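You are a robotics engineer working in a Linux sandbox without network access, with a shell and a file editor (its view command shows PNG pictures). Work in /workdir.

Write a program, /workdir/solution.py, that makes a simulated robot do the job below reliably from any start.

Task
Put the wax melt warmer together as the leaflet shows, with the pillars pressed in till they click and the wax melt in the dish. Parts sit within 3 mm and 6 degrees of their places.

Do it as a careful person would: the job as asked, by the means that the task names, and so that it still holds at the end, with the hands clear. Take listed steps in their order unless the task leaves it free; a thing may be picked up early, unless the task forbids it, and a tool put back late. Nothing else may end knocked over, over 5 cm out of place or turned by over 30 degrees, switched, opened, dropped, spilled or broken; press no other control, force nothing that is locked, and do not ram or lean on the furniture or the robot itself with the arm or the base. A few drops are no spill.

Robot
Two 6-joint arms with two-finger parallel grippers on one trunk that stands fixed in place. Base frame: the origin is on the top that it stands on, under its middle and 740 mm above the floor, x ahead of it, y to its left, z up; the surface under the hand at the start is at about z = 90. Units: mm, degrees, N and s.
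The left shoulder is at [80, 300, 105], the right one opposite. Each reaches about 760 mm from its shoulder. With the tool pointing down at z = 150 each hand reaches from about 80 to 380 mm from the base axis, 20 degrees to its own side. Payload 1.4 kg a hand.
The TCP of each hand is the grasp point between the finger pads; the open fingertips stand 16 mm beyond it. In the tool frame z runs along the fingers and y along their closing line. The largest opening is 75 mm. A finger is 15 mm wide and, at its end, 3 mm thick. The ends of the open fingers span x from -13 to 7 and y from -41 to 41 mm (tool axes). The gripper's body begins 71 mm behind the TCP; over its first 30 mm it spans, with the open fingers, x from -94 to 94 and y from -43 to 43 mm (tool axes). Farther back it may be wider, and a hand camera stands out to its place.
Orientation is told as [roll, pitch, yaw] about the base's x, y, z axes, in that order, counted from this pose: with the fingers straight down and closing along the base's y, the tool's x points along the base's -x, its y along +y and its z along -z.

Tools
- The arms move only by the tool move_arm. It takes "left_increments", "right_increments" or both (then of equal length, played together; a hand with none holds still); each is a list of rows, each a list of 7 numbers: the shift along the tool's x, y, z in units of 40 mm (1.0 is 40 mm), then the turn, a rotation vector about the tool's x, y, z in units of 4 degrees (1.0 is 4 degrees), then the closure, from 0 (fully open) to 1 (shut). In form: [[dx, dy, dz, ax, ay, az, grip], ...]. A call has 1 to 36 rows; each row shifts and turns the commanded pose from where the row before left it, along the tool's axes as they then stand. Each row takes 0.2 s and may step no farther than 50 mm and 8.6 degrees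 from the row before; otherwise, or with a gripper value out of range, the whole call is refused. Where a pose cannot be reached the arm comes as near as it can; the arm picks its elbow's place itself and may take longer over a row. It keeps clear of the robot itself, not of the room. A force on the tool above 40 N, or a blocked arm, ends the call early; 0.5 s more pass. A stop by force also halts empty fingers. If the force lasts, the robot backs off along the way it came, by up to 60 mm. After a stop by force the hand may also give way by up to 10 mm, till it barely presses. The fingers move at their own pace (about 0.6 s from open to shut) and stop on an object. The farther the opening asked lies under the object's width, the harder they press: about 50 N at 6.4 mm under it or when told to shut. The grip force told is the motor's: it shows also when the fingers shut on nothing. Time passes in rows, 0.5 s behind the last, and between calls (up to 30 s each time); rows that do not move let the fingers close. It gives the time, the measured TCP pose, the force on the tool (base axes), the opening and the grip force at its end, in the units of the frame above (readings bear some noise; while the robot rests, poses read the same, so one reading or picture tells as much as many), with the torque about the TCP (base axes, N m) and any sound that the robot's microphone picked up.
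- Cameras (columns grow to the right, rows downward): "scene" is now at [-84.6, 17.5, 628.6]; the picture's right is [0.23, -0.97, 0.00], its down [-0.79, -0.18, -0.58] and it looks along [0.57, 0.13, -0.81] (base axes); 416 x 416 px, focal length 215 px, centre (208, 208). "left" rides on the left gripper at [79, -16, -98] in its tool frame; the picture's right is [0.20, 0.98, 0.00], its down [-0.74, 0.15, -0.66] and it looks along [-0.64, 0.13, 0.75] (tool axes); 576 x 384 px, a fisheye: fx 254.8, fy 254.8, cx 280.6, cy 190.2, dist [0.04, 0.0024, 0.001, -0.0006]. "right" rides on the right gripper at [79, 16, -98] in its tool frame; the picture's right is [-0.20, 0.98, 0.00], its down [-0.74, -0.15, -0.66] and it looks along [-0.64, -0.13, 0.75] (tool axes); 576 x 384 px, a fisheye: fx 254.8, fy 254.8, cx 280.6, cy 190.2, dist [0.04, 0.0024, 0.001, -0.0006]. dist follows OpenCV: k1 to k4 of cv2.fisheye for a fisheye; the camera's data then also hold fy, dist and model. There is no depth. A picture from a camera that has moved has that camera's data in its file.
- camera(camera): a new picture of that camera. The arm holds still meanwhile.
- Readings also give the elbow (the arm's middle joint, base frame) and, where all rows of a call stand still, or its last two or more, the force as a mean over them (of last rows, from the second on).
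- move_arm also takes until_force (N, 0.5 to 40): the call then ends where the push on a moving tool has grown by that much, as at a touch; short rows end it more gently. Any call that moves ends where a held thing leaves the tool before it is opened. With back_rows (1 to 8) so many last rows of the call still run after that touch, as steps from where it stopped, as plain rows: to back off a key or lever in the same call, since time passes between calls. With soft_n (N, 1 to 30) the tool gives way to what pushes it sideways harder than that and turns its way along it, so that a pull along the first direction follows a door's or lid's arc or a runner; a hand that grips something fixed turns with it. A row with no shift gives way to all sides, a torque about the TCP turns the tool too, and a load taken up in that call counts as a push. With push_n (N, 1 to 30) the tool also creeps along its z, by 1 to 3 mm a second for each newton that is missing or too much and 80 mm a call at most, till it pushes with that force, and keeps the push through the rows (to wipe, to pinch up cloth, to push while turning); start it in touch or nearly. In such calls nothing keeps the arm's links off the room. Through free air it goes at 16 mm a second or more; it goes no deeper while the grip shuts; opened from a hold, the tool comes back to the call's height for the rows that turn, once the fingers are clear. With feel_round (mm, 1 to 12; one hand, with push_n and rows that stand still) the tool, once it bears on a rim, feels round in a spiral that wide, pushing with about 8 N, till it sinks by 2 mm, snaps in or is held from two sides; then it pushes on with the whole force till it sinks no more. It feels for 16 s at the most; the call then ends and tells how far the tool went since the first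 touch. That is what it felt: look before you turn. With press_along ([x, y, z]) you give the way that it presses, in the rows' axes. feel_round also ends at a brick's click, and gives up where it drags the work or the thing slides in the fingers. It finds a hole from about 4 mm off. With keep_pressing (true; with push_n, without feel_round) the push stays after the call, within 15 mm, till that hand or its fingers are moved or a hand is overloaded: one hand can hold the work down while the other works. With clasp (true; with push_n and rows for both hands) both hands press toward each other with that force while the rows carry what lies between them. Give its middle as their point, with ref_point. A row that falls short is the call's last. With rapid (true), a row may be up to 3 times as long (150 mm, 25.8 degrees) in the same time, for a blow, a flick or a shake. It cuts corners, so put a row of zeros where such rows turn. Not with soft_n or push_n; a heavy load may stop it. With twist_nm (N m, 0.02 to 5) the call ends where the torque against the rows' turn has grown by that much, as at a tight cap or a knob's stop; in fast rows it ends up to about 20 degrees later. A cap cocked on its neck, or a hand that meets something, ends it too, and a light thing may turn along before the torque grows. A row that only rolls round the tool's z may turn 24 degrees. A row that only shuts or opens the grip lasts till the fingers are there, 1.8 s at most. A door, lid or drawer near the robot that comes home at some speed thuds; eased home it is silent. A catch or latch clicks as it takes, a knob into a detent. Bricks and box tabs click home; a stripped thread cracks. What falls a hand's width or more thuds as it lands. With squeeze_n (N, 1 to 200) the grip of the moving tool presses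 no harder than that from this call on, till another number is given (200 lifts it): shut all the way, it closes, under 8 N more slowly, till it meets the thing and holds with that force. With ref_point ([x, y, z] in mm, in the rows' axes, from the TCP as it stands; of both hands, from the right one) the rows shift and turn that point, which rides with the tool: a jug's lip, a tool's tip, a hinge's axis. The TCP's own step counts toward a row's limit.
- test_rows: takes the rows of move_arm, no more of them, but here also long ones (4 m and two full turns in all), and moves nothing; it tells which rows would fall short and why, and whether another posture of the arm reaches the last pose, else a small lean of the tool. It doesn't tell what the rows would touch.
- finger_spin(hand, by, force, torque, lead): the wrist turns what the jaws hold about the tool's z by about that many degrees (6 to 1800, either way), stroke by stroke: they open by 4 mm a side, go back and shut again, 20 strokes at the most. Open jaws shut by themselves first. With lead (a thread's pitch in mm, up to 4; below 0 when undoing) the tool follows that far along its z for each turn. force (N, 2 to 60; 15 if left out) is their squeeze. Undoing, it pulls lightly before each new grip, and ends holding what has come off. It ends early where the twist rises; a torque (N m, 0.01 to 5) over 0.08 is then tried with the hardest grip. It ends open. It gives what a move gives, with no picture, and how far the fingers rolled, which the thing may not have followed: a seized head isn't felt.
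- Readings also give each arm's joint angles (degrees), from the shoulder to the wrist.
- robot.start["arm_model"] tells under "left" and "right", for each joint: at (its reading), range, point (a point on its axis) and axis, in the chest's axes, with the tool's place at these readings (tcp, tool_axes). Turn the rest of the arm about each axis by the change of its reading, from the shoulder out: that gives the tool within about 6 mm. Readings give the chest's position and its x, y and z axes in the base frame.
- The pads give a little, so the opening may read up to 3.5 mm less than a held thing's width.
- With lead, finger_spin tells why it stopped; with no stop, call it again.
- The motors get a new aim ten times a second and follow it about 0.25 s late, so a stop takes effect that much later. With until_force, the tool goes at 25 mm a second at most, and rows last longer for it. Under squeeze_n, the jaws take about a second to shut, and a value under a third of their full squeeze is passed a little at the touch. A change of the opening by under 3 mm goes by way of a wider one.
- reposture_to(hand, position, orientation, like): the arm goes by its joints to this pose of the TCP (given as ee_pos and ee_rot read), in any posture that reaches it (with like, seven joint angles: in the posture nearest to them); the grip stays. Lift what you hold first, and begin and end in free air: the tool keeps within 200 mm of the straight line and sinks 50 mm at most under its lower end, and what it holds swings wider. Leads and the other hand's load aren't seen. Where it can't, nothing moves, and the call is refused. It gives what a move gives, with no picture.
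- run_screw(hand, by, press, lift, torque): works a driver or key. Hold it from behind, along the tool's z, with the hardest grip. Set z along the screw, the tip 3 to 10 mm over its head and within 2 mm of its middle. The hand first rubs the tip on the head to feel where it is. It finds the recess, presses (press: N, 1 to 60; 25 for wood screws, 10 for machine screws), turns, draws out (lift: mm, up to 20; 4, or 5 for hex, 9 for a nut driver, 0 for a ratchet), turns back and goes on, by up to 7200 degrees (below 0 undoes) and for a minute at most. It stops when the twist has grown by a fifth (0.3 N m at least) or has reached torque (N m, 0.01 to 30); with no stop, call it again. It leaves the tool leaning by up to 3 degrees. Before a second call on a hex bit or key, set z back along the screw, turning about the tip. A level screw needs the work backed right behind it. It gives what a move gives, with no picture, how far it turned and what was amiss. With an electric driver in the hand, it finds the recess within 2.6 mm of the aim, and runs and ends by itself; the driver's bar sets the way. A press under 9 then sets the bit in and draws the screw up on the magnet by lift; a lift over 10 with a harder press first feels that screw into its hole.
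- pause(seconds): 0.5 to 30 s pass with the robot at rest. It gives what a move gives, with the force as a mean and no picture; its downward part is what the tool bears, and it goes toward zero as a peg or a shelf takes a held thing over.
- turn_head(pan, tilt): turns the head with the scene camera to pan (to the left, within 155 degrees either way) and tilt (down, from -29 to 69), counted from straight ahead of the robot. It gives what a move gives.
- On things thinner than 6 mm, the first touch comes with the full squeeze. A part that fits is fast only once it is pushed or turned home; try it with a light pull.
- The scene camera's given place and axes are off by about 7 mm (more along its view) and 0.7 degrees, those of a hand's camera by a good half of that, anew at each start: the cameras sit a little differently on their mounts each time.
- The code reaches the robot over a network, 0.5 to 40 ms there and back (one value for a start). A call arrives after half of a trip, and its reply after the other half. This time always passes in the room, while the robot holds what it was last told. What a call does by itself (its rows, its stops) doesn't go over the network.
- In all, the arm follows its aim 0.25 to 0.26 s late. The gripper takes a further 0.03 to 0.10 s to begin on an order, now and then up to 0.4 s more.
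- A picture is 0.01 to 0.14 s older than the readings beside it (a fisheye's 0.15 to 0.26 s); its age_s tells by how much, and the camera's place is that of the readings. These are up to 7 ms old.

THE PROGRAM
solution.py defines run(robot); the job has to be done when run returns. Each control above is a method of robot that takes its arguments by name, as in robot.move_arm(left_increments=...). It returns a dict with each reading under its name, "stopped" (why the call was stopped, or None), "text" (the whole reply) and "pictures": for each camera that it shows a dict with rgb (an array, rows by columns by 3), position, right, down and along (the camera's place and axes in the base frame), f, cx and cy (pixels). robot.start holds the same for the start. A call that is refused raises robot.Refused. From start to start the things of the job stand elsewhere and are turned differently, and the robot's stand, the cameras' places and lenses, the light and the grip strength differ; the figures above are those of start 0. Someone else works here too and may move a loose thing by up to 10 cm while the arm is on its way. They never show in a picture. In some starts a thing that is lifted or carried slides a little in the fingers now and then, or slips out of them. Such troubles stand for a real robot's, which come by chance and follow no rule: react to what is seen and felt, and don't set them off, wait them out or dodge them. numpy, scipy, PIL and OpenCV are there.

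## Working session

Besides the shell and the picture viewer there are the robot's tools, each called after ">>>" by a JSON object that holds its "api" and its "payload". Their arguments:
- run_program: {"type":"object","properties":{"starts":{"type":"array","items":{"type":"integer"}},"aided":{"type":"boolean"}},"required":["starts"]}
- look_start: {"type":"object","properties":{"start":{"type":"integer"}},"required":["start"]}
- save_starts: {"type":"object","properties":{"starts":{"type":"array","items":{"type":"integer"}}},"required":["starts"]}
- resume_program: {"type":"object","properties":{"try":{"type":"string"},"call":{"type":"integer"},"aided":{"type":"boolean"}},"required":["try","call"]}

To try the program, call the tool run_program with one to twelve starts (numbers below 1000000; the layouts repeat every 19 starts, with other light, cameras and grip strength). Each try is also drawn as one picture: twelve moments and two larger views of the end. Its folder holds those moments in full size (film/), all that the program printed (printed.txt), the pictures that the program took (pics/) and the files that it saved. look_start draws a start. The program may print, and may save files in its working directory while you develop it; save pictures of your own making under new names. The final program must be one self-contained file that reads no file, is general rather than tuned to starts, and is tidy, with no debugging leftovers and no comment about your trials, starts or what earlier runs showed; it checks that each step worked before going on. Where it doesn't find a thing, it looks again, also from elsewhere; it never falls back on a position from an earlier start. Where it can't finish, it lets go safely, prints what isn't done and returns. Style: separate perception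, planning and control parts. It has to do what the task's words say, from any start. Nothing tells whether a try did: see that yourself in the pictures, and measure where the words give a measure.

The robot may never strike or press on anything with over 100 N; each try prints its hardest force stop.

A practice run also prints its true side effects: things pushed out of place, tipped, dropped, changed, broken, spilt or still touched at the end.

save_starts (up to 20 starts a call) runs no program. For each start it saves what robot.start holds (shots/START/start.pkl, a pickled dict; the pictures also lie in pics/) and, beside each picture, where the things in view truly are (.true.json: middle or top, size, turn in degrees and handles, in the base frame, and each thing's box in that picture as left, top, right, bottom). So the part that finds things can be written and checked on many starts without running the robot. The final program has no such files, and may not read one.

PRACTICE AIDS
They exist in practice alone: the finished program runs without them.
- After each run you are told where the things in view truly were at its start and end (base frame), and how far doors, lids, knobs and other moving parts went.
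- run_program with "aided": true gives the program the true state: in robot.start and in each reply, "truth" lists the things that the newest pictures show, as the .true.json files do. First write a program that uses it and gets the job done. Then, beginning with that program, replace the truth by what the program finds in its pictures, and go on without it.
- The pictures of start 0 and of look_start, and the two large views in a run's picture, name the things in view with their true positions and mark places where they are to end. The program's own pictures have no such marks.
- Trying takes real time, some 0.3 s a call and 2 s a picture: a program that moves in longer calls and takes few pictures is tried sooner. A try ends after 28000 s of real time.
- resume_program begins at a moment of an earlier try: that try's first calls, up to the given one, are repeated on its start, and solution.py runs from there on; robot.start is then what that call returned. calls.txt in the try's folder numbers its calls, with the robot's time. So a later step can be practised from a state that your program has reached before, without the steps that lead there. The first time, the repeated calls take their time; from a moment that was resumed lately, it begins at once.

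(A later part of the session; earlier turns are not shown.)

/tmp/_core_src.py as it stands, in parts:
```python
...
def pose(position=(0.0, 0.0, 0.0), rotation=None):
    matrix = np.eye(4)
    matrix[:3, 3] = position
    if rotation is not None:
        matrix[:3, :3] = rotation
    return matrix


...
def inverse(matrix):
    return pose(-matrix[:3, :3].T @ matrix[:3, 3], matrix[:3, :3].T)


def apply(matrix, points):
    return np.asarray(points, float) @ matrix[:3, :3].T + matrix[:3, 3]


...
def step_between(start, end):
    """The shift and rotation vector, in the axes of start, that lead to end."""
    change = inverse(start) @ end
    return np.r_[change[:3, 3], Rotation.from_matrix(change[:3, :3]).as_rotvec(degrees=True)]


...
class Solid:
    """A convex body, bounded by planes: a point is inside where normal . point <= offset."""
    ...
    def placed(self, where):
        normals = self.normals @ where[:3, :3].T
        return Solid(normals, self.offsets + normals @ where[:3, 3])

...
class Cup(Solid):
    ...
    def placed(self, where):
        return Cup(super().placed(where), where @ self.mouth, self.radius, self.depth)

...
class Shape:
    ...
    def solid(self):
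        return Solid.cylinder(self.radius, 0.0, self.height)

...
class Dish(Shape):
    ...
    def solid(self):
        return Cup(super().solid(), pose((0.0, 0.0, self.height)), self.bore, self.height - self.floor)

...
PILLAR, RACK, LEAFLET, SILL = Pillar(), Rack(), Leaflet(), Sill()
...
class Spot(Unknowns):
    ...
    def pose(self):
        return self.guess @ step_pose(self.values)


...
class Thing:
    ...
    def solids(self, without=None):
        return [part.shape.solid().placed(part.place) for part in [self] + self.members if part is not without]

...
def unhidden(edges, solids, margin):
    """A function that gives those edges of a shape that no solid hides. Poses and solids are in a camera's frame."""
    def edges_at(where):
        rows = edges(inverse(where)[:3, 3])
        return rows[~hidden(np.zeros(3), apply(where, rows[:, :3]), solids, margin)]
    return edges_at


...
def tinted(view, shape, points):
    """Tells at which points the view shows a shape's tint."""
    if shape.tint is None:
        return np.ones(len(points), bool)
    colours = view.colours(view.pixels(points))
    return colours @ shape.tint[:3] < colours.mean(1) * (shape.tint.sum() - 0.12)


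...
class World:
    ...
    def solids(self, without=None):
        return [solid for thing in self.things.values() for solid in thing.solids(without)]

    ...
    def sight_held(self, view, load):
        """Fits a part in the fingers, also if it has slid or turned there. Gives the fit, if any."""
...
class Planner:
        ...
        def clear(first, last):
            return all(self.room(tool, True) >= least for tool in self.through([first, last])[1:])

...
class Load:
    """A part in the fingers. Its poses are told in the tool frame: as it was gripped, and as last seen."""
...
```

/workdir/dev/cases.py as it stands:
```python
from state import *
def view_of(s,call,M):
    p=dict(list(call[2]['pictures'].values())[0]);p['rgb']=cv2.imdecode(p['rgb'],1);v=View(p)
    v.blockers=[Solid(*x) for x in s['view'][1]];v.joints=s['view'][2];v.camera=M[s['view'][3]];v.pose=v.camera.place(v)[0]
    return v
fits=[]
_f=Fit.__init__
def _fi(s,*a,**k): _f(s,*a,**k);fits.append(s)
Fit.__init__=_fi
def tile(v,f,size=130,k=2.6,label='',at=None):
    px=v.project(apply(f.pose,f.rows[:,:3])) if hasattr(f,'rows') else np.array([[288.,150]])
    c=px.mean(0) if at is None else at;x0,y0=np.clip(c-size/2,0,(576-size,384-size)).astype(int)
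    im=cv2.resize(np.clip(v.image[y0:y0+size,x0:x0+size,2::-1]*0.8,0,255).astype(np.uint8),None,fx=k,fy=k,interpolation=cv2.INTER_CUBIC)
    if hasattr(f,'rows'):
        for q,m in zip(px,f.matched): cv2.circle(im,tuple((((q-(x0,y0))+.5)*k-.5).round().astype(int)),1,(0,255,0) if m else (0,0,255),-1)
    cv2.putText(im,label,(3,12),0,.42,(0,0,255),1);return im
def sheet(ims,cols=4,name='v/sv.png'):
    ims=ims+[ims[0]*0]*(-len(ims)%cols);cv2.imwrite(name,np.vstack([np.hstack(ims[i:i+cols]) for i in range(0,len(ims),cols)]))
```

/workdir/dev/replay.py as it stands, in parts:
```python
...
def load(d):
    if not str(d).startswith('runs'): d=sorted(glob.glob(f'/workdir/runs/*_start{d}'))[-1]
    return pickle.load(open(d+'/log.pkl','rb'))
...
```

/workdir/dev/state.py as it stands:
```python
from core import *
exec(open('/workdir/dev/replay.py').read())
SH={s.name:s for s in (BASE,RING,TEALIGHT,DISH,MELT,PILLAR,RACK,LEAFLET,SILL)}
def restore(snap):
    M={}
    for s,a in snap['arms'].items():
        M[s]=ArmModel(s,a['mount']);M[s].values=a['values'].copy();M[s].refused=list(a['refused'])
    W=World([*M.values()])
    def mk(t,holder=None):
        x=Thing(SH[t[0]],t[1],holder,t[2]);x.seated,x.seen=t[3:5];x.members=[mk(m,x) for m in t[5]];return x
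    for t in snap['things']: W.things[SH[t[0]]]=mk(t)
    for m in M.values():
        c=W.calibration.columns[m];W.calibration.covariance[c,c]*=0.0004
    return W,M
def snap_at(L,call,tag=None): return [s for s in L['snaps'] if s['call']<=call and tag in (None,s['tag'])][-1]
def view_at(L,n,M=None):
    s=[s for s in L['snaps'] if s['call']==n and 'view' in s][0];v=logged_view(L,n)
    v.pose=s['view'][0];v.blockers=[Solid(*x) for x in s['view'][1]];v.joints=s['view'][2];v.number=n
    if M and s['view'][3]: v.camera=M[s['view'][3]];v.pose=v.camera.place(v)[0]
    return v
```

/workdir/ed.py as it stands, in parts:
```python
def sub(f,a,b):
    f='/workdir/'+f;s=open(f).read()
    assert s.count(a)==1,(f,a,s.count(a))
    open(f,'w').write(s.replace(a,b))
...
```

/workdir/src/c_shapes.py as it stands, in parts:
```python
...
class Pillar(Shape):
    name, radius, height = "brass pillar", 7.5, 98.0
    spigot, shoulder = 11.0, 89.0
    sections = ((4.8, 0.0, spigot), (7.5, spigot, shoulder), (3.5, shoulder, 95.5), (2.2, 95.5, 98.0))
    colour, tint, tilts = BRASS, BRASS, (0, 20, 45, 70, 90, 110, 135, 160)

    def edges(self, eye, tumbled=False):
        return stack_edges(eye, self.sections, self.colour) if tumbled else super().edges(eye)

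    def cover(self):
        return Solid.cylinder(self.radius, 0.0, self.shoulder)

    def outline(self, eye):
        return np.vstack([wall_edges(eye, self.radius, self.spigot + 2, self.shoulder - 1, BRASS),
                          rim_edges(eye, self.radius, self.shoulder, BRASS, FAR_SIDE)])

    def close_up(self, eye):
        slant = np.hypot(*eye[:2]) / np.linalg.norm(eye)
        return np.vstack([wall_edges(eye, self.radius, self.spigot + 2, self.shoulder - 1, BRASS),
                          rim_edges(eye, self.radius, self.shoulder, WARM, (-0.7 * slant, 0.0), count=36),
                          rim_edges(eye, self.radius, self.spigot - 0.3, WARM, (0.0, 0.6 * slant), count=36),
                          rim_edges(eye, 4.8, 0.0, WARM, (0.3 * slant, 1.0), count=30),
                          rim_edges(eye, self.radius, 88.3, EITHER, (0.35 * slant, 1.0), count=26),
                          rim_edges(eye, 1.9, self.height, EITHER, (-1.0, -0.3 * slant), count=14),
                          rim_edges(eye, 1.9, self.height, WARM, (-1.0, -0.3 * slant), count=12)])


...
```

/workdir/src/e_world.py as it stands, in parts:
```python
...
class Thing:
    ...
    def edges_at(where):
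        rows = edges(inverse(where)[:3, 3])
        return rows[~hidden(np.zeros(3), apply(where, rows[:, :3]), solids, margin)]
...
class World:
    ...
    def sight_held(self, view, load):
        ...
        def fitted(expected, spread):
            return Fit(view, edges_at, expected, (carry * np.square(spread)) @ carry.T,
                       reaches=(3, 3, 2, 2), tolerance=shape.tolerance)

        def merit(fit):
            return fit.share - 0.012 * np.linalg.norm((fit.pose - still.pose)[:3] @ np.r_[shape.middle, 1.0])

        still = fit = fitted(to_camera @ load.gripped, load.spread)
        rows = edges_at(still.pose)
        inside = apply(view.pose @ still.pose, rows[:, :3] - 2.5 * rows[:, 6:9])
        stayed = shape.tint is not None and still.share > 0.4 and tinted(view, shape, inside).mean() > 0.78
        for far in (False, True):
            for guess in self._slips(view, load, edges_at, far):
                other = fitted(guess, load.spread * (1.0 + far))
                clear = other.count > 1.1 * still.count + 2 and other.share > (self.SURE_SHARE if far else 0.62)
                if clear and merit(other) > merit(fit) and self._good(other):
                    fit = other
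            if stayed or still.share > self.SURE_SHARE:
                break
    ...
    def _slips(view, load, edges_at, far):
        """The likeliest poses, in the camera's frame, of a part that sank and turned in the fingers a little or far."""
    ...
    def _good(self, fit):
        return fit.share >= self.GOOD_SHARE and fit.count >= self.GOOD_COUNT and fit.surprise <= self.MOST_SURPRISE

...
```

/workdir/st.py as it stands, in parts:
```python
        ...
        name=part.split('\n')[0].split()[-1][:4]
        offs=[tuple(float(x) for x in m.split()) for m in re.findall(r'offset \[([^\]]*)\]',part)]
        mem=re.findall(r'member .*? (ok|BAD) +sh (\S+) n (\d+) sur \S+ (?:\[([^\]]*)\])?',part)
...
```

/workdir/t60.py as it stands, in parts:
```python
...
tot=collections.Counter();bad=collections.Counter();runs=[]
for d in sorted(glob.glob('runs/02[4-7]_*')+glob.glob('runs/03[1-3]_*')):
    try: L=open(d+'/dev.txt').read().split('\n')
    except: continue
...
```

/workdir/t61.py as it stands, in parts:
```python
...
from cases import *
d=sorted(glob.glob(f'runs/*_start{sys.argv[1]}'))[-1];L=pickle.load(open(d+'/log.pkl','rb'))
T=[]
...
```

```bash
cd /workdir && export OMP_NUM_THREADS=1 && cat > t62.py <<'E'
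"""collect held-pillar views"""
import sys,re;sys.path.insert(0,'dev')
from cases import *
out=[]
for d in sorted(glob.glob('runs/02[4-7]_*')+glob.glob('runs/03[1-3]_*')):
    try: L=pickle.load(open(d+'/log.pkl','rb'))
    except Exception as e: print(d,e);continue
    snaps={s['call']:s for s in L['snaps'] if s['tag']=='look'}
    lines=[l for l in open(d+'/dev.txt').read().split('\n') if l.startswith('    held ') or l.startswith('== take')]
    hold=0;k=0
    for l in lines:
        if l.startswith('=='): hold+=1;continue
        h=L['held'][k];k+=1
        if h[1]=='brass pillar': out.append((d[5:],hold,h[0],l,snaps[h[0]],L['calls'][h[0]],h))
pickle.dump(out,open('dev/heldp.pkl','wb'));print(len(out))
for d,hold,n,l,s,c,h in out:
    v=np.array([float(x) for x in re.findall(r'\[([^\]]*)\]',l)[0].split()])
    if 'SLIP' in l and np.linalg.norm(v[:3])>7: print(d,hold,n,re.sub(' +',' ',l))
E
python3 t62.py; ls -la dev/heldp.pkl
```

```text
1226
024_start244 3 105  held brass pillar SLIP ok sh 0.60 n 50 sur 2.1 [ 3.81 0.2 11.23 0.57 -2.73 -0.15]
024_start244 3 108  held brass pillar SLIP ok sh 0.94 n 81 sur 2.2 [ 6.39 0.13 23.83 0.9 -1.32 -0.23]
024_start246 3 107  held brass pillar SLIP ok sh 0.90 n 61 sur 2.2 [ 5.1 0.81 16.76 -0.08 -0.53 -0.01]
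025_start251 2 84  held brass pillar SLIP ok sh 0.78 n 63 sur 2.0 [ 4.37 -0.37 15.82 0.39 -22.03 -0.08]
025_start251 2 90  held brass pillar SLIP ok sh 0.74 n 57 sur 1.2 [ 3.64 -0.46 15.62 0.08 -28.61 -0.11]
025_start259 4 126  held brass pillar SLIP ok sh 0.80 n 68 sur 1.4 [ 4.17 0.3 10.05 0.33 2.03 -0.16]
025_start259 4 129  held brass pillar SLIP ok sh 0.82 n 72 sur 1.2 [ 8.09 0.43 19.28 0.25 0.47 -0.11]
026_start246 2 78  held brass pillar SLIP ok sh 0.90 n 73 sur 2.6 [ 4.58 0.8 20.12 1.07 0.47 -0.3 ]
026_start251 3 102  held brass pillar SLIP ok sh 0.85 n 63 sur 2.5 [-2.01 0.64 12.34 0.55 0.48 -0.13]
026_start263 3 101  held brass pillar SLIP ok sh 0.90 n 64 sur 2.5 [ 3.6 0.77 19.02 0.64 1.02 -0.24]
026_start266 5 206  held brass pillar SLIP ok sh 0.68 n 46 sur 2.6 [ 4.12 -0.13 9.52 -0.76 -3.35 0.12]
026_start266 5 209  held brass pillar SLIP ok sh 0.83 n 67 sur 1.9 [ 4.98 -0.1 16.23 -0.5 -0.42 0.11]
031_start309 7 301  held brass pillar SLIP ok sh 0.91 n 61 sur 2.8 [ 3.93 0.95 16.17 -0.24 0.84 0.03]
032_start311 4 148  held brass pillar SLIP ok sh 0.97 n 63 sur 3.0 [ 5.12 0.8 18.63 -0.04 4.52 0.06]
032_start319 2 76  held brass pillar SLIP ok sh 0.92 n 58 sur 2.4 [ 3.2 0.92 24.89 0.68 5.72 -0.18]
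032_start319 7 346  held brass pillar SLIP ok sh 0.88 n 56 sur 0.6 [ 7.79 0.18 -0.27 0.06 -9.03 -0.41]
033_start321 3 135  held brass pillar SLIP ok sh 0.91 n 58 sur 1.4 [-6.07 0.7 4.17 0.54 17.21 -0.35]
033_start321 3 145  held brass pillar SLIP ok sh 0.91 n 70 sur 1.6 [-5.97 0.8 3.74 0.7 17.87 -0.48]
033_start327 3 107  held brass pillar SLIP ok sh 0.66 n 54 sur 1.4 [ 2.81 0.07 8.33 -0.43 -6.35 0.09]
033_start327 3 122  held brass pillar SLIP ok sh 0.76 n 63 sur 2.9 [ 6.91 -0.38 18.33 -0.15 -11.06 -0.03]
033_start327 3 239  held brass pillar SLIP ok sh 0.87 n 20 sur 2.0 [ -2.32 0.61 25.01 -0.75 -50.11 0.18]
-rw-r--r-- 1 agent agent 377283262 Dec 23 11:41 dev/heldp.pkl
```

```bash
cd /workdir && export OMP_NUM_THREADS=1 && cat > t63.py <<'E'
import sys,re;sys.path.insert(0,'dev')
from cases import *
H=pickle.load(open('dev/heldp.pkl','rb'))
want={('024_start244',105),('025_start259',126),('026_start266',206),('033_start327',107),('025_start251',78),('025_start251',81),('024_start246',104),('026_start246',75),('033_start327',158),('033_start327',154),('025_start251',95),('025_start251',99)}
print([(x[2],x[3][23:45]) for x in H if x[0]=='025_start251' and x[1]==2])
T=[]
for d,hold,n,l,s,call,h in H:
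    if (d,n) not in want: continue
    W,M=restore(s);v=view_of(s,call,M);v.pose=h[5];v.fingers=[Solid(*x) for x in h[6]];v.camera=SimpleNamespace(mount=h[3])
    ld=Load(SH[h[1]],h[4],0);fits.clear();r=W.sight_held(v,ld);print(d,n)
    around = v.fingers + [solid.placed(inverse(v.pose)) for solid in W.solids()]
    ea=unhidden(PILLAR.edges,around,0.5)
    for f in fits:
        rows=ea(f.pose);ins=apply(v.pose@f.pose,rows[:,:3]-2.5*rows[:,6:9])
        print('   ','*' if f is r else ' ',step_between(h[4],h[3]@f.pose).round(1),f'share {f.share:.2f} n {f.count} sur {f.surprise:.1f} tint {tinted(v,PILLAR,ins).mean():.2f}')
E
python3 t63.py
```

```text
[(69, 'ok  sh 0.61 n 51 sur 2'), (72, 'BAD sh 0.54 n 45 sur 3'), (75, 'BAD sh 0.54 n 43 sur 3'), (78, 'LIP ok  sh 0.58 n 45 s'), (81, 'BAD sh 0.58 n 19 sur 1'), (84, 'LIP ok  sh 0.78 n 63 s'), (87, 'ok  sh 0.78 n 63 sur 1'), (90, 'LIP ok  sh 0.74 n 57 s'), (93, 'BAD sh 0.65 n 28 sur 0'), (96, 'BAD sh 0.63 n 27 sur 0'), (101, 'BAD sh 0.48 n 15 sur 0'), (105, 'BAD sh 0.42 n 16 sur 1'), (108, 'BAD sh 0.46 n 17 sur 1'), (113, 'BAD sh 0.39 n 13 sur 0'), (117, 'BAD sh 0.32 n 13 sur 0'), (120, 'BAD sh 0.41 n 12 sur 1'), (123, 'BAD sh 0.43 n 12 sur 2'), (127, 'BAD sh 0.58 n 14 sur 0'), (131, 'BAD sh 0.37 n 11 sur 0'), (135, 'BAD sh 0.55 n 12 sur 0'), (139, 'BAD sh 0.59 n 13 sur 0')]
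024_start244 105
      [ 0.1  1.3 -0.2  0.9 -0.2  0. ] share 0.48 n 37 sur 1.5 tint 0.68
      [ 0.7  0.6 -8.   0.5 -0.7  0. ] share 0.56 n 44 sur 2.0 tint 0.73
      [ 0.1  1.3  2.2  0.8 -0.3  0. ] share 0.56 n 42 sur 1.8 tint 0.71
      [ -1.8   8.2 -24.1   5.2   0.9  -0. ] share 0.94 n 64 sur 2.6 tint 1.00
    * [ -0.5   4.9 -26.1   2.   -0.3   0. ] share 0.97 n 63 sur 2.0 tint 1.00
      [ -2.2   9.1 -19.8   8.3   2.2   0. ] share 0.78 n 56 sur 3.5 tint 1.00
      [ -2.7  10.6 -19.9   9.    2.4   0.1] share 0.81 n 60 sur 3.8 tint 1.00
      [ 0.7  0.9 -8.5  0.3 -0.9  0. ] share 0.59 n 47 sur 1.4 tint 0.76
024_start246 104
      [ 1.2 -1.2  0.3 -0.4 -0.9  0. ] share 0.55 n 41 sur 2.6 tint 0.69
      [ 7.1 -1.8 -5.3 -1.  -5.6  0. ] share 0.70 n 53 sur 2.5 tint 0.76
      [ 8.1 -1.7 -2.9 -0.7 -4.2  0. ] share 0.72 n 57 sur 1.6 tint 0.72
      [ -0.4  -0.9 -18.6  -0.1  -0.4   0. ] share 0.96 n 78 sur 2.9 tint 1.00
    * [ -0.7  -0.9 -19.2  -0.1  -0.7   0. ] share 0.99 n 80 sur 2.9 tint 1.00
      [ 7.  -1.5 -5.5 -0.7 -5.8  0.1] share 0.75 n 53 sur 2.0 tint 0.76
      [ 7.9 -1.6 -3.4 -0.7 -4.6  0. ] share 0.71 n 56 sur 1.4 tint 0.72
      [ -4.4  -0.8 -24.6   0.1   2.7   0. ] share 0.78 n 57 sur 2.3 tint 1.00
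025_start251 78
      [ 0.3 -1.6 -0.3 -1.  -0.3 -0. ] share 0.23 n 17 sur 2.2 tint 0.23
      [ 18.   -5.6   4.8  -4.4 -13.8  -0.1] share 0.44 n 32 sur 2.0 tint 0.59
      [ 22.3  -6.5  -1.2  -4.6 -15.4  -0.1] share 0.53 n 39 sur 2.5 tint 0.63
    * [ 31.5  -8.8 -13.5  -5.9 -21.4  -0.1] share 0.85 n 69 sur 1.8 tint 1.00
      [ 32.7  -8.2  -5.3  -6.1 -26.    0.1] share 0.71 n 55 sur 2.8 tint 1.00
      [ 31.8  -8.9 -13.9  -5.9 -21.4  -0.1] share 0.85 n 69 sur 1.7 tint 1.00
      [ 34.1  -9.2 -15.3  -6.  -21.7  -0. ] share 0.87 n 61 sur 4.6 tint 1.00
      [ 15.3  -6.7 -24.6  -3.9  -7.6  -0.1] share 0.49 n 34 sur 2.5 tint 0.71
025_start251 81
      [ 0.6 -0.5  0.5 -0.1  0.2  0. ] share 0.21 n 16 sur 1.8 tint 0.25
      [ 17.   -4.1  -7.5  -3.3 -13.3  -0.2] share 0.53 n 18 sur 0.6 tint 0.97
      [ 13.8  -4.1  -2.3  -3.1 -10.9  -0.2] share 0.53 n 40 sur 1.1 tint 0.68
      [ 16.7  -4.4  -7.4  -3.3 -13.3  -0.1] share 0.47 n 16 sur 0.8 tint 0.91
    * [ 18.9  -3.7 -10.5  -2.6 -13.7  -0.1] share 0.81 n 25 sur 1.4 tint 1.00
      [ 21.4  -3.9 -16.6  -2.8 -13.3  -0.2] share 0.74 n 23 sur 1.9 tint 1.00
      [ 25.   -6.1  -3.6  -4.7 -19.3  -0.2] share 0.46 n 21 sur 1.5 tint 0.91
      [ 13.9  -4.1  -2.7  -3.1 -10.8  -0.2] share 0.53 n 40 sur 0.7 tint 0.69
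025_start259 126
      [ 1.  -0.6 -0.4 -0.5 -0.5 -0. ] share 0.51 n 41 sur 1.6 tint 0.68
      [ -1.8   1.7 -10.5   1.    1.3  -0. ] share 0.79 n 67 sur 2.1 tint 0.73
      [ 1.8 -1.5 -3.3 -2.3 -2.3  0. ] share 0.57 n 47 sur 0.9 tint 0.67
      [  1.9  -1.6 -22.4  -0.6  -0.3  -0. ] share 0.82 n 55 sur 2.1 tint 1.00
      [ -2.4   2.  -24.4   3.5   4.7   0. ] share 0.95 n 63 sur 2.8 tint 1.00
      [  6.7  -5.2 -18.   -4.1  -5.    0.1] share 0.73 n 56 sur 1.8 tint 0.92
    * [ -1.8   1.5 -10.8   1.2   1.7  -0. ] share 0.80 n 68 sur 1.5 tint 0.73
      [ 2.  -1.6 -3.7 -2.1 -2.1 -0. ] share 0.57 n 47 sur 1.0 tint 0.67
026_start246 75
      [-0.6  1.5 -0.8  1.2  0.8  0. ] share 0.42 n 31 sur 2.7 tint 0.88
      [-0.9  1.4 -1.5  1.   0.5  0. ] share 0.41 n 31 sur 2.0 tint 0.89
      [ -0.7   1.2 -10.    0.7   0.2   0. ] share 0.47 n 31 sur 1.9 tint 1.00
026_start266 206
      [-1.1  1.2  0.   0.8  0.6  0. ] share 0.44 n 33 sur 1.7 tint 0.64
    * [-1.3  1.9 -9.9  3.1  1.4  0. ] share 0.68 n 46 sur 2.6 tint 0.79
      [-1.   0.7 -3.1  1.   0.8  0. ] share 0.51 n 39 sur 1.4 tint 0.66
      [ -2.5   4.3 -18.4   2.1   1.1   0. ] share 0.74 n 52 sur 2.3 tint 0.99
      [ -2.5   4.2 -17.6   2.6   1.3   0. ] share 0.72 n 52 sur 1.8 tint 0.96
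      [ -2.    3.3 -10.3   3.6   1.8   0. ] share 0.69 n 47 sur 2.0 tint 0.78
      [  1.6  -7.4 -24.   -8.4  -2.7   0.1] share 0.67 n 41 sur 2.7 tint 1.00
      [-1.2  1.  -3.8  0.8  0.7  0. ] share 0.51 n 39 sur 1.3 tint 0.66
033_start327 107
      [ 2.4 -1.2 -0.3 -0.9 -1.4 -0. ] share 0.52 n 40 sur 2.1 tint 0.62
    * [ 7.6 -2.9 -8.4 -2.4 -5.9  0. ] share 0.66 n 54 sur 1.4 tint 0.71
      [ 2.8 -1.4 -0.9 -1.  -1.9 -0. ] share 0.55 n 43 sur 1.5 tint 0.64
      [ 14.1  -4.8 -18.4  -3.5  -9.9   0.1] share 0.78 n 66 sur 2.4 tint 0.86
      [ 13.8  -4.7 -17.9  -3.5 -10.    0.1] share 0.78 n 66 sur 2.5 tint 0.86
      [ 8.2 -3.1 -9.3 -2.3 -5.6  0. ] share 0.65 n 54 sur 1.7 tint 0.70
      [ 17.5  -5.8 -23.9  -3.1  -8.7  -0. ] share 0.78 n 58 sur 4.7 tint 0.99
      [ 14.3  -4.9 -18.6  -3.9 -11.1   0.2] share 0.78 n 67 sur 3.0 tint 1.00
033_start327 154
      [ 0.6 -0.9  0.2 -0.2 -0.1  0.1] share 0.07 n 6 sur 1.5 tint 0.21
      [ 0.6 -0.6 -5.2 -0.1  0.   0.1] share 0.25 n 21 sur 0.7 tint 0.33
      [-0.3 -0.5 -3.7 -0.2 -0.2  0.1] share 0.24 n 20 sur 1.6 tint 0.32
      [ 21.1 -10.4  -2.   -6.2 -12.5  -0. ] share 0.24 n 17 sur 1.3 tint 0.44
      [ 20.7 -10.9   0.7  -6.9 -13.4   0.1] share 0.26 n 18 sur 1.0 tint 0.43
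      [ 0.2 -0.5 -5.2  0.   0.2  0.1] share 0.24 n 20 sur 0.5 tint 0.33
      [-0.6 -0.6 -3.8 -0.2  0.   0.2] share 0.24 n 20 sur 1.1 tint 0.31
      [-0.2  1.5 -9.1  1.6  2.5 -0.3] share 0.26 n 23 sur 1.6 tint 0.35
033_start327 158
      [ 0.7 -1.   0.3 -0.3 -0.1  0.1] share 0.09 n 7 sur 1.7 tint 0.20
      [ 2.9 -1.9 -4.3 -1.  -1.8  0.1] share 0.21 n 18 sur 0.9 tint 0.33
      [ 5.5 -3.1 -3.5 -1.9 -3.6  0.1] share 0.21 n 18 sur 0.9 tint 0.33
      [ 42.2 -20.3   7.  -13.4 -27.4  -0. ] share 0.68 n 30 sur 0.8 tint 0.58
      [ 43.8 -20.7   4.4 -13.3 -27.3  -0.3] share 0.75 n 33 sur 1.6 tint 0.60
      [ 1.8 -2.4 -4.2 -1.2 -1.2  0.1] share 0.23 n 19 sur 0.9 tint 0.33
      [ 4.4 -3.9 -3.5 -2.2 -3.   0.1] share 0.22 n 18 sur 1.0 tint 0.33
      [-19.1   8.9  -4.4   6.2  13.    0. ] share 0.23 n 19 sur 0.5 tint 0.32
```

```bash
cd /workdir && export OMP_NUM_THREADS=1 && cat dev/core.py | head -20; cat > /tmp/e1.py <<'E'
exec(open('/workdir/ed.py').read())
f='src/e_world.py'
sub(f,'''        def merit(fit):
            return fit.share - 0.012 * np.linalg.norm((fit.pose - still.pose)[:3] @ np.r_[shape.middle, 1.0])

        still = fit = fitted(to_camera @ load.gripped, load.spread)
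        rows = edges_at(still.pose)
        inside = apply(view.pose @ still.pose, rows[:, :3] - 2.5 * rows[:, 6:9])
        stayed = shape.tint is not None and still.share > 0.4 and tinted(view, shape, inside).mean() > 0.78
        for far in (False, True):
            for guess in self._slips(view, load, edges_at, far):
                other = fitted(guess, load.spread * (1.0 + far))
                clear = other.count > 1.1 * still.count + 2 and other.share > (self.SURE_SHARE if far else 0.62)
                if clear and merit(other) > merit(fit) and self._good(other):
                    fit = other
''','''        def filled(fit):
            """The share of the fitted outline within which the view shows the part's tint."""
            rows = edges_at(fit.pose)
            inside = apply(view.pose @ fit.pose, rows[:, :3] - 2.5 * rows[:, 6:9])
            return tinted(view, shape, inside).sum() / max(len(rows), 1)

        def worth(fit):
            return fit.share + (0.0 if stayed else filled(fit) - filled(still))

        def merit(fit):
            return worth(fit) - 0.012 * np.linalg.norm((fit.pose - still.pose)[:3] @ np.r_[shape.middle, 1.0])

        still = fit = fitted(to_camera @ load.gripped, load.spread)
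        stayed = shape.tint is not None and still.share > 0.4 and filled(still) > 0.78
        for far in (False, True):
            for guess in self._slips(view, load, edges_at, far):
                other = fitted(guess, load.spread * (1.0 + far))
                clear = self._good(other) and other.count > 1.1 * still.count + 2
                if clear and worth(other) > (self.SURE_SHARE if far else 0.62) and merit(other) > merit(fit):
                    fit = other
''')
E
cat ed.py; sed -e "s/'brass pillar'/'wax melt'/; s/heldp/heldm/" t62.py | head -14 > t62m.py; python3 t62m.py
```

```text
import glob,pickle,os,sys
import numpy as np
np.set_printoptions(precision=2,suppress=True,linewidth=200)
_src='\n'.join(open(f).read() for f in sorted(glob.glob('/workdir/src/*.py')))
open('/tmp/_core_src.py','w').write(_src)
exec(compile(_src,'/tmp/_core_src.py','exec'))
sys.path.insert(0,'/workdir')
from mont import montage
def told(r,side): return pose(r[side+'_ee_pos'],Rotation.from_euler('xyz',r[side+'_ee_rot'],degrees=True).as_matrix()@POINTING_DOWN)
def draw(view,fits,box=None,k=3):
    im=cv2.resize(np.clip(view.image[...,:3],0,255).astype(np.uint8)[...,::-1],None,fx=k,fy=k,interpolation=cv2.INTER_CUBIC)
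    allp=[]
    for f in fits:
        if not hasattr(f,'rows'): continue
        px=view.project(apply(f.pose,f.rows[:,:3]));allp.append(px)
        for p,m in zip(px,f.matched): cv2.circle(im,tuple(((p+.5)*k-.5).round().astype(int)),1,(0,255,0) if m else (0,0,255),-1)
    if box:
        c=(np.vstack(allp).min(0)+np.vstack(allp).max(0))/2 if allp else np.array([288,130])
        x0,y0=np.clip(c-box/2,0,[view.image.shape[1]-box,view.image.shape[0]-box]).astype(int)
        im=im[y0*k:(y0+box)*k,x0*k:(x0+box)*k]
def sub(f,a,b):
    f='/workdir/'+f;s=open(f).read()
    assert s.count(a)==1,(f,a,s.count(a))
    open(f,'w').write(s.replace(a,b))
def between(f,a,b,new):
    f='/workdir/'+f;s=open(f).read()
    assert s.count(a)==1,(f,a,s.count(a))
    i=s.index(a);j=s.index(b,i) if b else len(s)
    open(f,'w').write(s[:i]+new+s[j:])
```

```bash
cd /workdir && export OMP_NUM_THREADS=1 && cat > t64.py <<'E'
"""t64.py p|m tag : held fits with the current source"""
import sys,re,time;sys.path.insert(0,'dev')
from cases import *
H=pickle.load(open(f'dev/held{sys.argv[1]}.pkl','rb'));R=[];t0=time.time()
for d,hold,n,l,s,call,h in H:
    W,M=restore(s);v=view_of(s,call,M);v.pose=h[5];v.fingers=[Solid(*x) for x in h[6]];v.camera=SimpleNamespace(mount=h[3])
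    ld=Load(SH[h[1]],h[4],0);fits.clear();r=W.sight_held(v,ld)
    around = v.fingers + [solid.placed(inverse(v.pose)) for solid in W.solids()]
    f=r or fits[0];rows=unhidden(ld.shape.edges,around,0.5)(f.pose)
    t=tinted(v,ld.shape,apply(v.pose@f.pose,rows[:,:3]-2.5*rows[:,6:9])).mean() if len(rows) else 0
    R.append(dict(d=d,hold=hold,n=n,ok=r is not None,share=f.share,count=f.count,tint=t,pose=ld.pose,g0=h[4],slid=ld.gripped is not h[4]))
pickle.dump(R,open(f'/tmp/h_{sys.argv[1]}_{sys.argv[2]}.pkl','wb'));print(len(R),time.time()-t0)
E
(python3 t64.py p old & python3 t64.py m old; wait) && python3 /tmp/e1.py && (python3 t64.py p new & sleep 3; python3 t64.py m new; wait)
```

```text
1226 193.7571098804474
1226 192.33083510398865Traceback (most recent call last):
  File "/workdir/t64.py", line 4, in <module>
    H=pickle.load(open(f'dev/held{sys.argv[1]}.pkl','rb'));R=[];t0=time.time()
                  ~~~~^^^^^^^^^^^^^^^^^^^^^^^^^^^^^^^^^^^
FileNotFoundError: [Errno 2] No such file or directory: 'dev/heldm.pkl'
Traceback (most recent call last):
  File "/workdir/t64.py", line 4, in <module>
    H=pickle.load(open(f'dev/held{sys.argv[1]}.pkl','rb'));R=[];t0=time.time()
                  ~~~~^^^^^^^^^^^^^^^^^^^^^^^^^^^^^^^^^^^
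FileNotFoundError: [Errno 2] No such file or directory: 'dev/heldm.pkl'
```

```bash
cd /workdir && export OMP_NUM_THREADS=1 && sed -e "s/'brass pillar'/'wax melt'/; s/heldp/heldm/" t62.py > t62m.py; python3 t62m.py; cp src/e_world.py /tmp/e_new.py; cp old/src_032/e_world.py src/; (python3 t64.py m old & sleep 8; cp /tmp/e_new.py src/e_world.py; python3 t64.py m new; wait)
cat > t65.py <<'E'
import sys;sys.path.insert(0,'dev')
from core import *
for k in sys.argv[1]:
    A,B=[pickle.load(open(f'/tmp/h_{k}_{t}.pkl','rb')) for t in sys.argv[2:4]]
    print(k,'bad',sum(not a['ok'] for a in A),sum(not b['ok'] for b in B),'tint pct of ok',np.percentile([b['tint'] for b in B if b['ok']],[0,1,5,25,50]))
    for i,(a,b) in enumerate(zip(A,B)):
        if a['ok']!=b['ok'] or np.abs(step_between(a['pose'],b['pose'])).max()>0.5:
            last=[x for x in B if x['d']==b['d'] and x['hold']==b['hold'] and x['n']>b['n']][:1]
            f=lambda x:f"{'ok ' if x['ok'] else 'BAD'} {x['share']:.2f} n{x['count']} t{x['tint']:.2f} {step_between(a['g0'],x['pose'])[[0,2,4]].round(1)}"
            print(a['d'],a['n'],'|',f(a),'|',f(b),'| next',*[f(x) for x in last])
E
python3 t65.py pm old new
```

```text
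582
582 65.79275631904602
582 66.25693392753601
p bad 27 26 tint pct of ok [0.6  0.82 0.84 1.   1.  ]
025_start251 84 | ok  0.74 n59 t1.00 [  2.9 -10.5  -3.6] | ok  0.78 n62 t1.00 [  3.3 -11.9  -3.4] | next ok  0.78 n63 t1.00 [  4.2 -13.   -3.7]
025_start259 126 | ok  0.80 n68 t0.73 [ -1.8 -10.8   1.7] | ok  0.95 n63 t1.00 [ -2.4 -24.4   4.7] | next ok  0.85 n71 t1.00 [  1.1 -22.7   0.8]
026_start266 206 | ok  0.68 n46 t0.79 [-1.3 -9.9  1.4] | ok  0.74 n52 t0.99 [ -2.5 -18.4   1.1] | next ok  0.83 n67 t1.00 [ -0.3 -16.8   0.6]
033_start327 107 | ok  0.66 n54 t0.71 [ 7.6 -8.4 -5.9] | ok  0.78 n67 t1.00 [ 14.3 -18.6 -11.1] | next ok  0.83 n62 t1.00 [ 18.8 -25.1  -8.7]
033_start327 110 | ok  0.65 n54 t0.71 [ 0.4 -0.3 -0. ] | ok  0.83 n62 t1.00 [  9.4 -18.   -2.8] | next ok  0.84 n72 t1.00 [  6.9 -18.6  -2.4]
033_start327 119 | ok  0.65 n53 t0.64 [-1.8 -0.1  1.4] | ok  0.84 n72 t1.00 [  6.9 -18.6  -2.4] | next ok  0.83 n71 t0.98 [  6.8 -18.3  -2.5]
033_start327 122 | ok  0.76 n63 t0.86 [  3.1 -10.3  -4.1] | ok  0.83 n71 t0.98 [  6.8 -18.3  -2.5] | next ok  0.76 n64 t1.00 [  1.7 -11.5  -3.4]
033_start327 158 | BAD 0.09 n7 t0.20 [0. 0. 0.] | ok  0.75 n33 t0.60 [ 43.8   4.4 -27.3] | next BAD 0.12 n10 t0.20 [0. 0. 0.]
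m bad 172 172 tint pct of ok [0.4  0.5  0.55 1.   1.  ]
025_start256 385 | ok  0.72 n33 t1.00 [0.1 3.1 0.7] | ok  0.77 n33 t1.00 [-0.5  3.  15. ] | next ok  0.93 n43 t1.00 [-1.   1.9  3.1]
```

```bash
cd /workdir && grep -n "TROUBLE\|^== " runs/032_start319/dev.txt | cut -c1-100 | sed -n 1,60p | tr '\n' ';'; echo; awk '/== take/{c++} c==7' runs/032_start319/dev.txt | grep -v "picture\|sight #" | sed 's/  */ /g' | cut -c1-150 | head -90
```

```text
1:== survey;78:== fit_part tealight;81:== take left tealight tealight;97:== put left tealight;128:== fit_part brass pillar;130:== take left brass pillar brass pillar;149:== fit_part brass pillar;151:== take left brass pillar brass pillar;167:== put left brass pillar;202:== fit_part brass pillar;204:!! TROUBLE there is no room for the right hand;205:== take left brass pillar brass pillar;221:== put left brass pillar;244:== fit_part brass pillar;246:== take left brass pillar brass pillar;262:== put left brass pillar;264:!! TROUBLE the brass pillar slipped out of the fingers;265:== survey;327:== hunt brass pillar  ;393:== fit_part brass pillar;395:== take left brass pillar brass pillar;414:!! TROUBLE the brass pillar slipped out of the fingers;415:== survey;417:!! TROUBLE the left arm was stopped: stopped in row 2 (left hand): the held thing left the tool;;480:== hunt brass pillar  ;551:== fit_part brass pillar;553:== take left brass pillar brass pillar;574:== put left brass pillar;633:!! TROUBLE the brass pillar does not go into its place;634:== survey;701:== fit_part brass pillar;702:== put left brass pillar;730:== fit_part dish ring;733:== take left dish ring dish ring;749:== put left dish ring;781:== fit_part melt dish;785:== take right melt dish melt dish;796:!! TROUBLE the right arm does not get there;797:== survey;853:==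 fit_part melt dish;856:== take right melt dish melt dish;873:== put right melt dish;895:== fit_part wax melt;898:== take left wax melt wax melt;914:== put left wax melt;945:== withdraw;
== take left brass pillar brass pillar
#279 move_arm left n=1 t=489.8 [72.3, 495.8, 188.9] F [0.3, 0.8, 0.4] w 27.8 0.0 
#280 move_arm left n=36 t=497.6 [250.0, 245.4, 165.9] F [1.5, -2.2, 0.9] w 27.8 0.0 
#281 move_arm left n=9 t=500.0 [363.9, 196.5, 58.5] F [-3.7, 2.8, -1.2] w 27.8 0.2 
#284 move_arm left n=1 t=502.6 [363.9, 196.4, 58.5] F [-1.7, 0.8, 0.5] w 27.8 0.1 
#285 move_arm left n=1 t=503.4 [356.3, 194.2, 57.1] F [2.2, -2.8, -0.7] w 27.8 0.0 
 how [-103. -33. -1. 0.]
#288 move_arm left n=4 t=506.5 {'until_force': 20.0} [358.6, 209.7, 31.7] F [0.4, -0.6, 1.2] w 27.8 0.1 
#291 move_arm left n=2 t=508.9 {'until_force': 20.0} [361.7, 217.8, 24.8] F [-1.5, -1.6, 3.8] w 27.8 0.0 
#294 move_arm left n=2 t=511.3 {'squeeze_n': 60.0} [361.2, 218.2, 25.0] F [0.3, -1.5, 1.2] w 14.2 59.5 
#295 move_arm left n=4 t=512.7 [361.7, 218.4, 43.1] F [1.0, -0.6, -2.6] w 14.2 58.7 
 held brass pillar SLIP ok sh 0.79 n 48 sur 2.6 [ 5.09 0.23 -2.8 -0.11 -8.83 -0.22]
== put left brass pillar
#298 move_arm left n=27 t=520.0 [223.4, 35.4, 104.7] F [1.0, -2.4, 1.0] w 14.2 59.1 
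 held brass pillar ok sh 0.71 n 44 sur 2.0 [ 5.17 0.23 -1.69 0.07 -8.66 -0.47]
 offset [ 7.88 30.58]
#301 move_arm left n=3 t=522.6 [223.9, 28.8, 89.3] F [-1.2, 0.9, 0.3] w 14.2 58.6 
 held brass pillar ok sh 0.77 n 47 sur 1.8 [ 5.32 0.17 -1.88 0.09 -8.46 -0.43]
 offset [ 1.85 14.68]
#304 move_arm left n=2 t=525.0 [225.5, 28.6, 88.9] F [-0.9, -0.2, -0.5] w 14.2 59.4 
 held brass pillar ok sh 0.81 n 50 sur 1.7 [ 5.37 0.17 -1.98 0.12 -8.47 -0.47]
 offset [ 0.86 14.91]
#307 move_arm left n=6 t=527.9 {'until_force': 11.0} [229.2, 24.3, 86.6] F [0.0, -0.4, -1.2] w 14.2 59.0 stopped in row 5 (left hand): the force on th
 held brass pillar ok sh 0.77 n 48 sur 1.8 [ 5.64 0.15 -2.21 0.16 -8.22 -0.51]
 offset [ 7.98 12.87]
#311 move_arm left n=4 t=531.7 [227.0, 27.6, 104.9] F [0.5, 0.4, -2.8] w 14.2 59.1 
#312 move_arm left n=1 t=532.5 [226.1, 30.7, 110.1] F [0.1, -0.5, -3.3] w 14.2 59.0 
 held brass pillar ok sh 0.84 n 52 sur 1.8 [ 5.7 0.13 -2.09 0.11 -8.5 -0.42]
 offset [ 1.04 35.88]
#315 move_arm left n=4 t=535.3 [225.8, 29.7, 89.4] F [-0.2, -0.2, -0.3] w 14.2 59.3 
 held brass pillar ok sh 0.79 n 49 sur 1.7 [ 5.45 0.17 -1.99 0.11 -8.54 -0.46]
 offset [ 0.58 15.17]
#318 move_arm left n=6 t=538.3 {'until_force': 11.0} [228.3, 25.1, 86.7] F [-0.5, 1.2, -0.6] w 14.2 58.9 stopped in row 5 (left hand): the force on th
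 held brass pillar ok sh 0.77 n 46 sur 1.7 [ 5.55 0.13 -2.1 0.11 -8.34 -0.41]
 offset [ 6.65 12.88]
#322 move_arm left n=4 t=542.2 [225.0, 29.5, 105.0] F [0.2, 0.4, -2.9] w 14.2 58.6 
#323 move_arm left n=1 t=543.0 [225.5, 30.6, 108.5] F [0.3, -1.1, -1.9] w 14.2 59.3 
 held brass pillar ok sh 0.75 n 46 sur 1.8 [ 5.62 0.12 -2.06 0.11 -8.41 -0.41]
 offset [ 0.83 34.4 ]
#326 move_arm left n=4 t=545.8 [224.8, 29.9, 90.2] F [-1.1, -0.9, -0.1] w 14.2 58.9 
 held brass pillar ok sh 0.80 n 48 sur 1.8 [ 5.65 0.1 -2.17 0.14 -8.34 -0.42]
 offset [ 1.29 16.14]
#329 move_arm left n=2 t=548.3 [226.2, 29.2, 88.4] F [-0.7, -0.5, -1.0] w 14.2 59.1 
 held brass pillar ok sh 0.80 n 48 sur 1.7 [ 5.37 0.14 -1.92 0.07 -8.49 -0.37]
 offset [ 0.87 14.5 ]
#332 move_arm left n=6 t=551.2 {'until_force': 11.0} [227.7, 25.7, 86.1] F [-1.5, 1.4, -0.3] w 14.2 59.1 stopped in row 5 (left hand): the force on th
 held brass pillar ok sh 0.75 n 45 sur 1.8 [ 5.52 0.12 -2.07 0.14 -8.18 -0.44]
 offset [ 5.88 12.77]
#336 move_arm left n=4 t=555.1 [226.2, 28.2, 105.5] F [0.4, -0.4, -3.5] w 14.2 59.3 
!! TROUBLE the brass pillar does not go into its place
== survey
#337 move_arm left n=5 t=556.6 [226.5, 28.2, 130.4] F [0.8, 0.1, -3.3] w 14.2 59.5 
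#338 move_arm left n=2 t=557.6 [227.3, 28.8, 168.9] F [-0.8, 0.7, -1.9] w 14.2 58.6 
#339 move_arm right n=8 t=559.8 [263.1, -293.3, 186.7] F [-1.4, 0.4, -1.1] w 75.3 0.1 
#340 move_arm left n=36 t=567.7 [75.9, 493.2, 190.7] F [-0.8, -1.1, -2.7] w 14.2 59.1 
#341 move_arm left n=1 t=568.5 [76.3, 493.3, 184.2] F [0.3, 2.5, 0.7] w 14.2 59.2 
#344 move_arm left n=8 t=571.7 [184.6, 452.5, 186.3] F [-1.3, -1.4, -3.6] w 14.2 58.6 
 held brass pillar SLIP ok sh 0.88 n 56 sur 0.6 [ 7.79 0.18 -0.27 0.06 -9.03 -0.41]
#347 move_arm left n=10 t=575.5 [255.0, 336.6, 185.8] F [-1.8, 0.0, -4.6] w 14.2 59.5 
 held brass pillar ok sh 0.77 n 48 sur 0.3 [ 7.91 0.15 -0.34 0.07 -9.2 -0.39]
#350 move_arm left n=8 t=579.0 [242.5, 219.8, 186.9] F [-0.9, -0.3, -1.9] w 14.2 59.3 
 held brass pillar ok sh 0.77 n 51 sur 0.4 [ 7.83 0.26 -0.13 0.04 -9.11 -0.46]
#353 move_arm left n=9 t=582.6 [164.5, 129.2, 188.4] F [-0.4, 1.5, -3.5] w 14.2 59.0 
 held brass pillar ok sh 0.72 n 47 sur 0.2 [ 7.82 0.14 -0.27 0.06 -8.97 -0.36]
#356 move_arm left n=12 t=586.8 [253.2, 268.1, 183.4] F [1.5, -0.8, 1.1] w 14.2 58.5 
#359 move_arm right n=12 t=590.9 [184.5, -138.2, 187.3] F [-0.5, 0.3, -0.7] w 75.3 0.1 
#362 move_arm right n=10 t=594.8 [259.4, -256.4, 186.2] F [0.8, -0.7, 1.4] w 75.3 0.0 
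== fit_part brass pillar
== put left brass pillar
#365 move_arm left n=22 t=607.7 [227.5, 31.6, 110.6] F [-0.6, 0.3, 0.3] w 14.2 59.1 
 held brass pillar ok sh 0.82 n 53 sur 0.3 [ 7.65 0.18 -0.2 0.06 -9.02 -0.4 ]
 offset [ 4.56 33.85]
#368 move_arm left n=4 t=610.5 [223.7, 29.7, 90.8] F [0.3, -0.6, -0.1] w 14.2 59.6 
 held brass pillar ok sh 0.78 n 51 sur 0.6 [ 7.45 0.18 -0.1 0.07 -9.19 -0.41]
 offset [ 1.4 14.19]
#371 move_arm left n=2 t=613.0 [225.6, 28.9, 92.1] F [0.2, -0.5, 0.3] w 14.2 58.7 
 held brass pillar ok sh 0.78 n 50 sur 0.4 [ 7.55 0.17 -0.25 0.07 -8.98 -0.4 ]
 offset [ 0.65 15.68]
#374 move_arm left n=6 t=615.8 {'until_force': 11.0} [225.4, 29.0, 85.4] F [-0.1, 0.3, 0.7] w 14.2 58.7 stopped in row 4 (left hand): the force on the
 held brass pillar ok sh 0.69 n 37 sur 0.9 [ 7.98 0.1 -0.34 -0.02 -8.48 -0.2 ]
 offset [0.32 7.55]
#378 move_arm left n=4 t=619.7 {'until_force': 18.0} [226.0, 29.1, 76.9] F [-3.2, 5.3, 5.8] w 14.2 59.1 {'heard': 'snap'}
#379 move_arm left n=1 t=620.5 [225.7, 28.6, 77.2] F [-1.2, 2.0, 2.8] w 14.2 58.9 
#381 move_arm left n=1 t=622.4 [226.2, 27.9, 77.8] F [-0.4, 0.1, 0.3] w 24.1 0.0 
#382 move_arm left n=6 t=624.2 [218.9, 42.5, 116.3] F [-0.9, -0.2, 0.5] w 24.1 0.0 
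 member brass pillar ok sh 0.93 n 62 sur 1.2 [1.18 0.14 0.04 0.04 0.1 0. ]
== fit_part dish ring
 move ('left', array([340., 162., -0.]), array([253., -4., 100.]))
#385 move_arm right n=10 t=628.8 [245.9, -377.7, 186.7] F [0.1, 0.0, -2.0] w 75.3 0.1 
```

```bash
cd /workdir && export OMP_NUM_THREADS=1 && cat > t66.py <<'E'
import sys,re;sys.path.insert(0,'dev')
from cases import *
H=pickle.load(open('dev/heldp.pkl','rb'))
X=[x for x in H if x[0]=='032_start319' and x[1]==7];ref=X[-3][6];ref=ref[3]@ref[2]
for d,hold,n,l,s,call,h in X[:14]:
    W,M=restore(s);v=view_of(s,call,M);v.pose=h[5];v.fingers=[Solid(*x) for x in h[6]];v.camera=SimpleNamespace(mount=h[3])
    o=[]
    for k in (1,2,4):
        ld=Load(SH[h[1]],h[4],0);ld.spread=ld.spread*k;r=W.sight_held(v,ld)
        o.append(f"{r.share if r else 0:.2f} {(inverse(ref)@ld.pose)[:3,3].round(1)}")
    print(n,*o,sep=' | ')
# effect of a wider spread on ordinary holds
import collections
D=collections.defaultdict(list)
for d,hold,n,l,s,call,h in H[::6]:
    W,M=restore(s);v=view_of(s,call,M);v.pose=h[5];v.fingers=[Solid(*x) for x in h[6]];v.camera=SimpleNamespace(mount=h[3])
    P=[]
    for k in (1,2,4):
        ld=Load(SH[h[1]],h[4],0);ld.spread=ld.spread*k;r=W.sight_held(v,ld);P.append(ld.pose)
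    for k in (1,2): D[k].append((inverse(P[0])@P[k])[:3,3])
for k in D:
    a=np.array(D[k]);print(k,np.percentile(np.hypot(a[:,0],a[:,1]),[50,90,99]),np.percentile(a[:,2],[1,10,50,90,99]))
E
python3 t66.py
```

```text
297 | 0.79 [-0.7  0.3  3.5] | 0.75 [-1.5  0.2  3.1] | 0.76 [2.  0.6 2. ]
300 | 0.71 [-0.1  0.   2.6] | 0.74 [0.4 0.1 2.6] | 0.76 [0.5 0.1 2.6]
303 | 0.77 [-0.5 -0.   2.6] | 0.77 [-0.3 -0.   2.6] | 0.77 [-0.2 -0.   2.6]
306 | 0.81 [-0.6 -0.1  2.6] | 0.79 [-0.5 -0.1  2.6] | 0.79 [-0.4 -0.1  2.6]
310 | 0.77 [-1.2 -0.2  2.5] | 0.77 [-1.2 -0.2  2.5] | 0.77 [-1.2 -0.2  2.5]
314 | 0.84 [-0.9 -0.1  2.5] | 0.84 [-0.6 -0.1  2.3] | 0.82 [-0.1 -0.   2.2]
317 | 0.79 [-0.6 -0.1  2.6] | 0.77 [-0.4 -0.1  2.5] | 0.77 [-0.3 -0.1  2.5]
321 | 0.77 [-1.  -0.1  2.5] | 0.76 [-0.8 -0.1  2.5] | 0.77 [-0.7 -0.1  2.5]
325 | 0.75 [-0.9 -0.1  2.5] | 0.77 [-0.6 -0.1  2.4] | 0.79 [-0.3 -0.1  2.2]
328 | 0.80 [-1.1 -0.2  2.5] | 0.77 [-0.9 -0.2  2.4] | 0.79 [-0.8 -0.1  2.4]
331 | 0.80 [-0.6 -0.   2.6] | 0.78 [-0.3 -0.   2.5] | 0.77 [-0.2  0.   2.5]
335 | 0.75 [-1.1 -0.1  2.5] | 0.77 [-0.9 -0.1  2.4] | 0.77 [-0.7 -0.1  2.4]
346 | 0.88 [-0.5  0.  -0.2] | 0.88 [-0.3  0.  -0.2] | 0.83 [-0.5  0.   0.1]
349 | 0.77 [-0.5 -0.  -0.2] | 0.77 [-0.4 -0.  -0.2] | 0.77 [-0.2  0.  -0.3]
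1 [ 0.54  1.26 11.58] [-5.28 -1.43 -0.88 -0.    1.55]
2 [1.38 2.65 5.14] [-5.97 -3.92 -2.19 -0.19  1.34]
```

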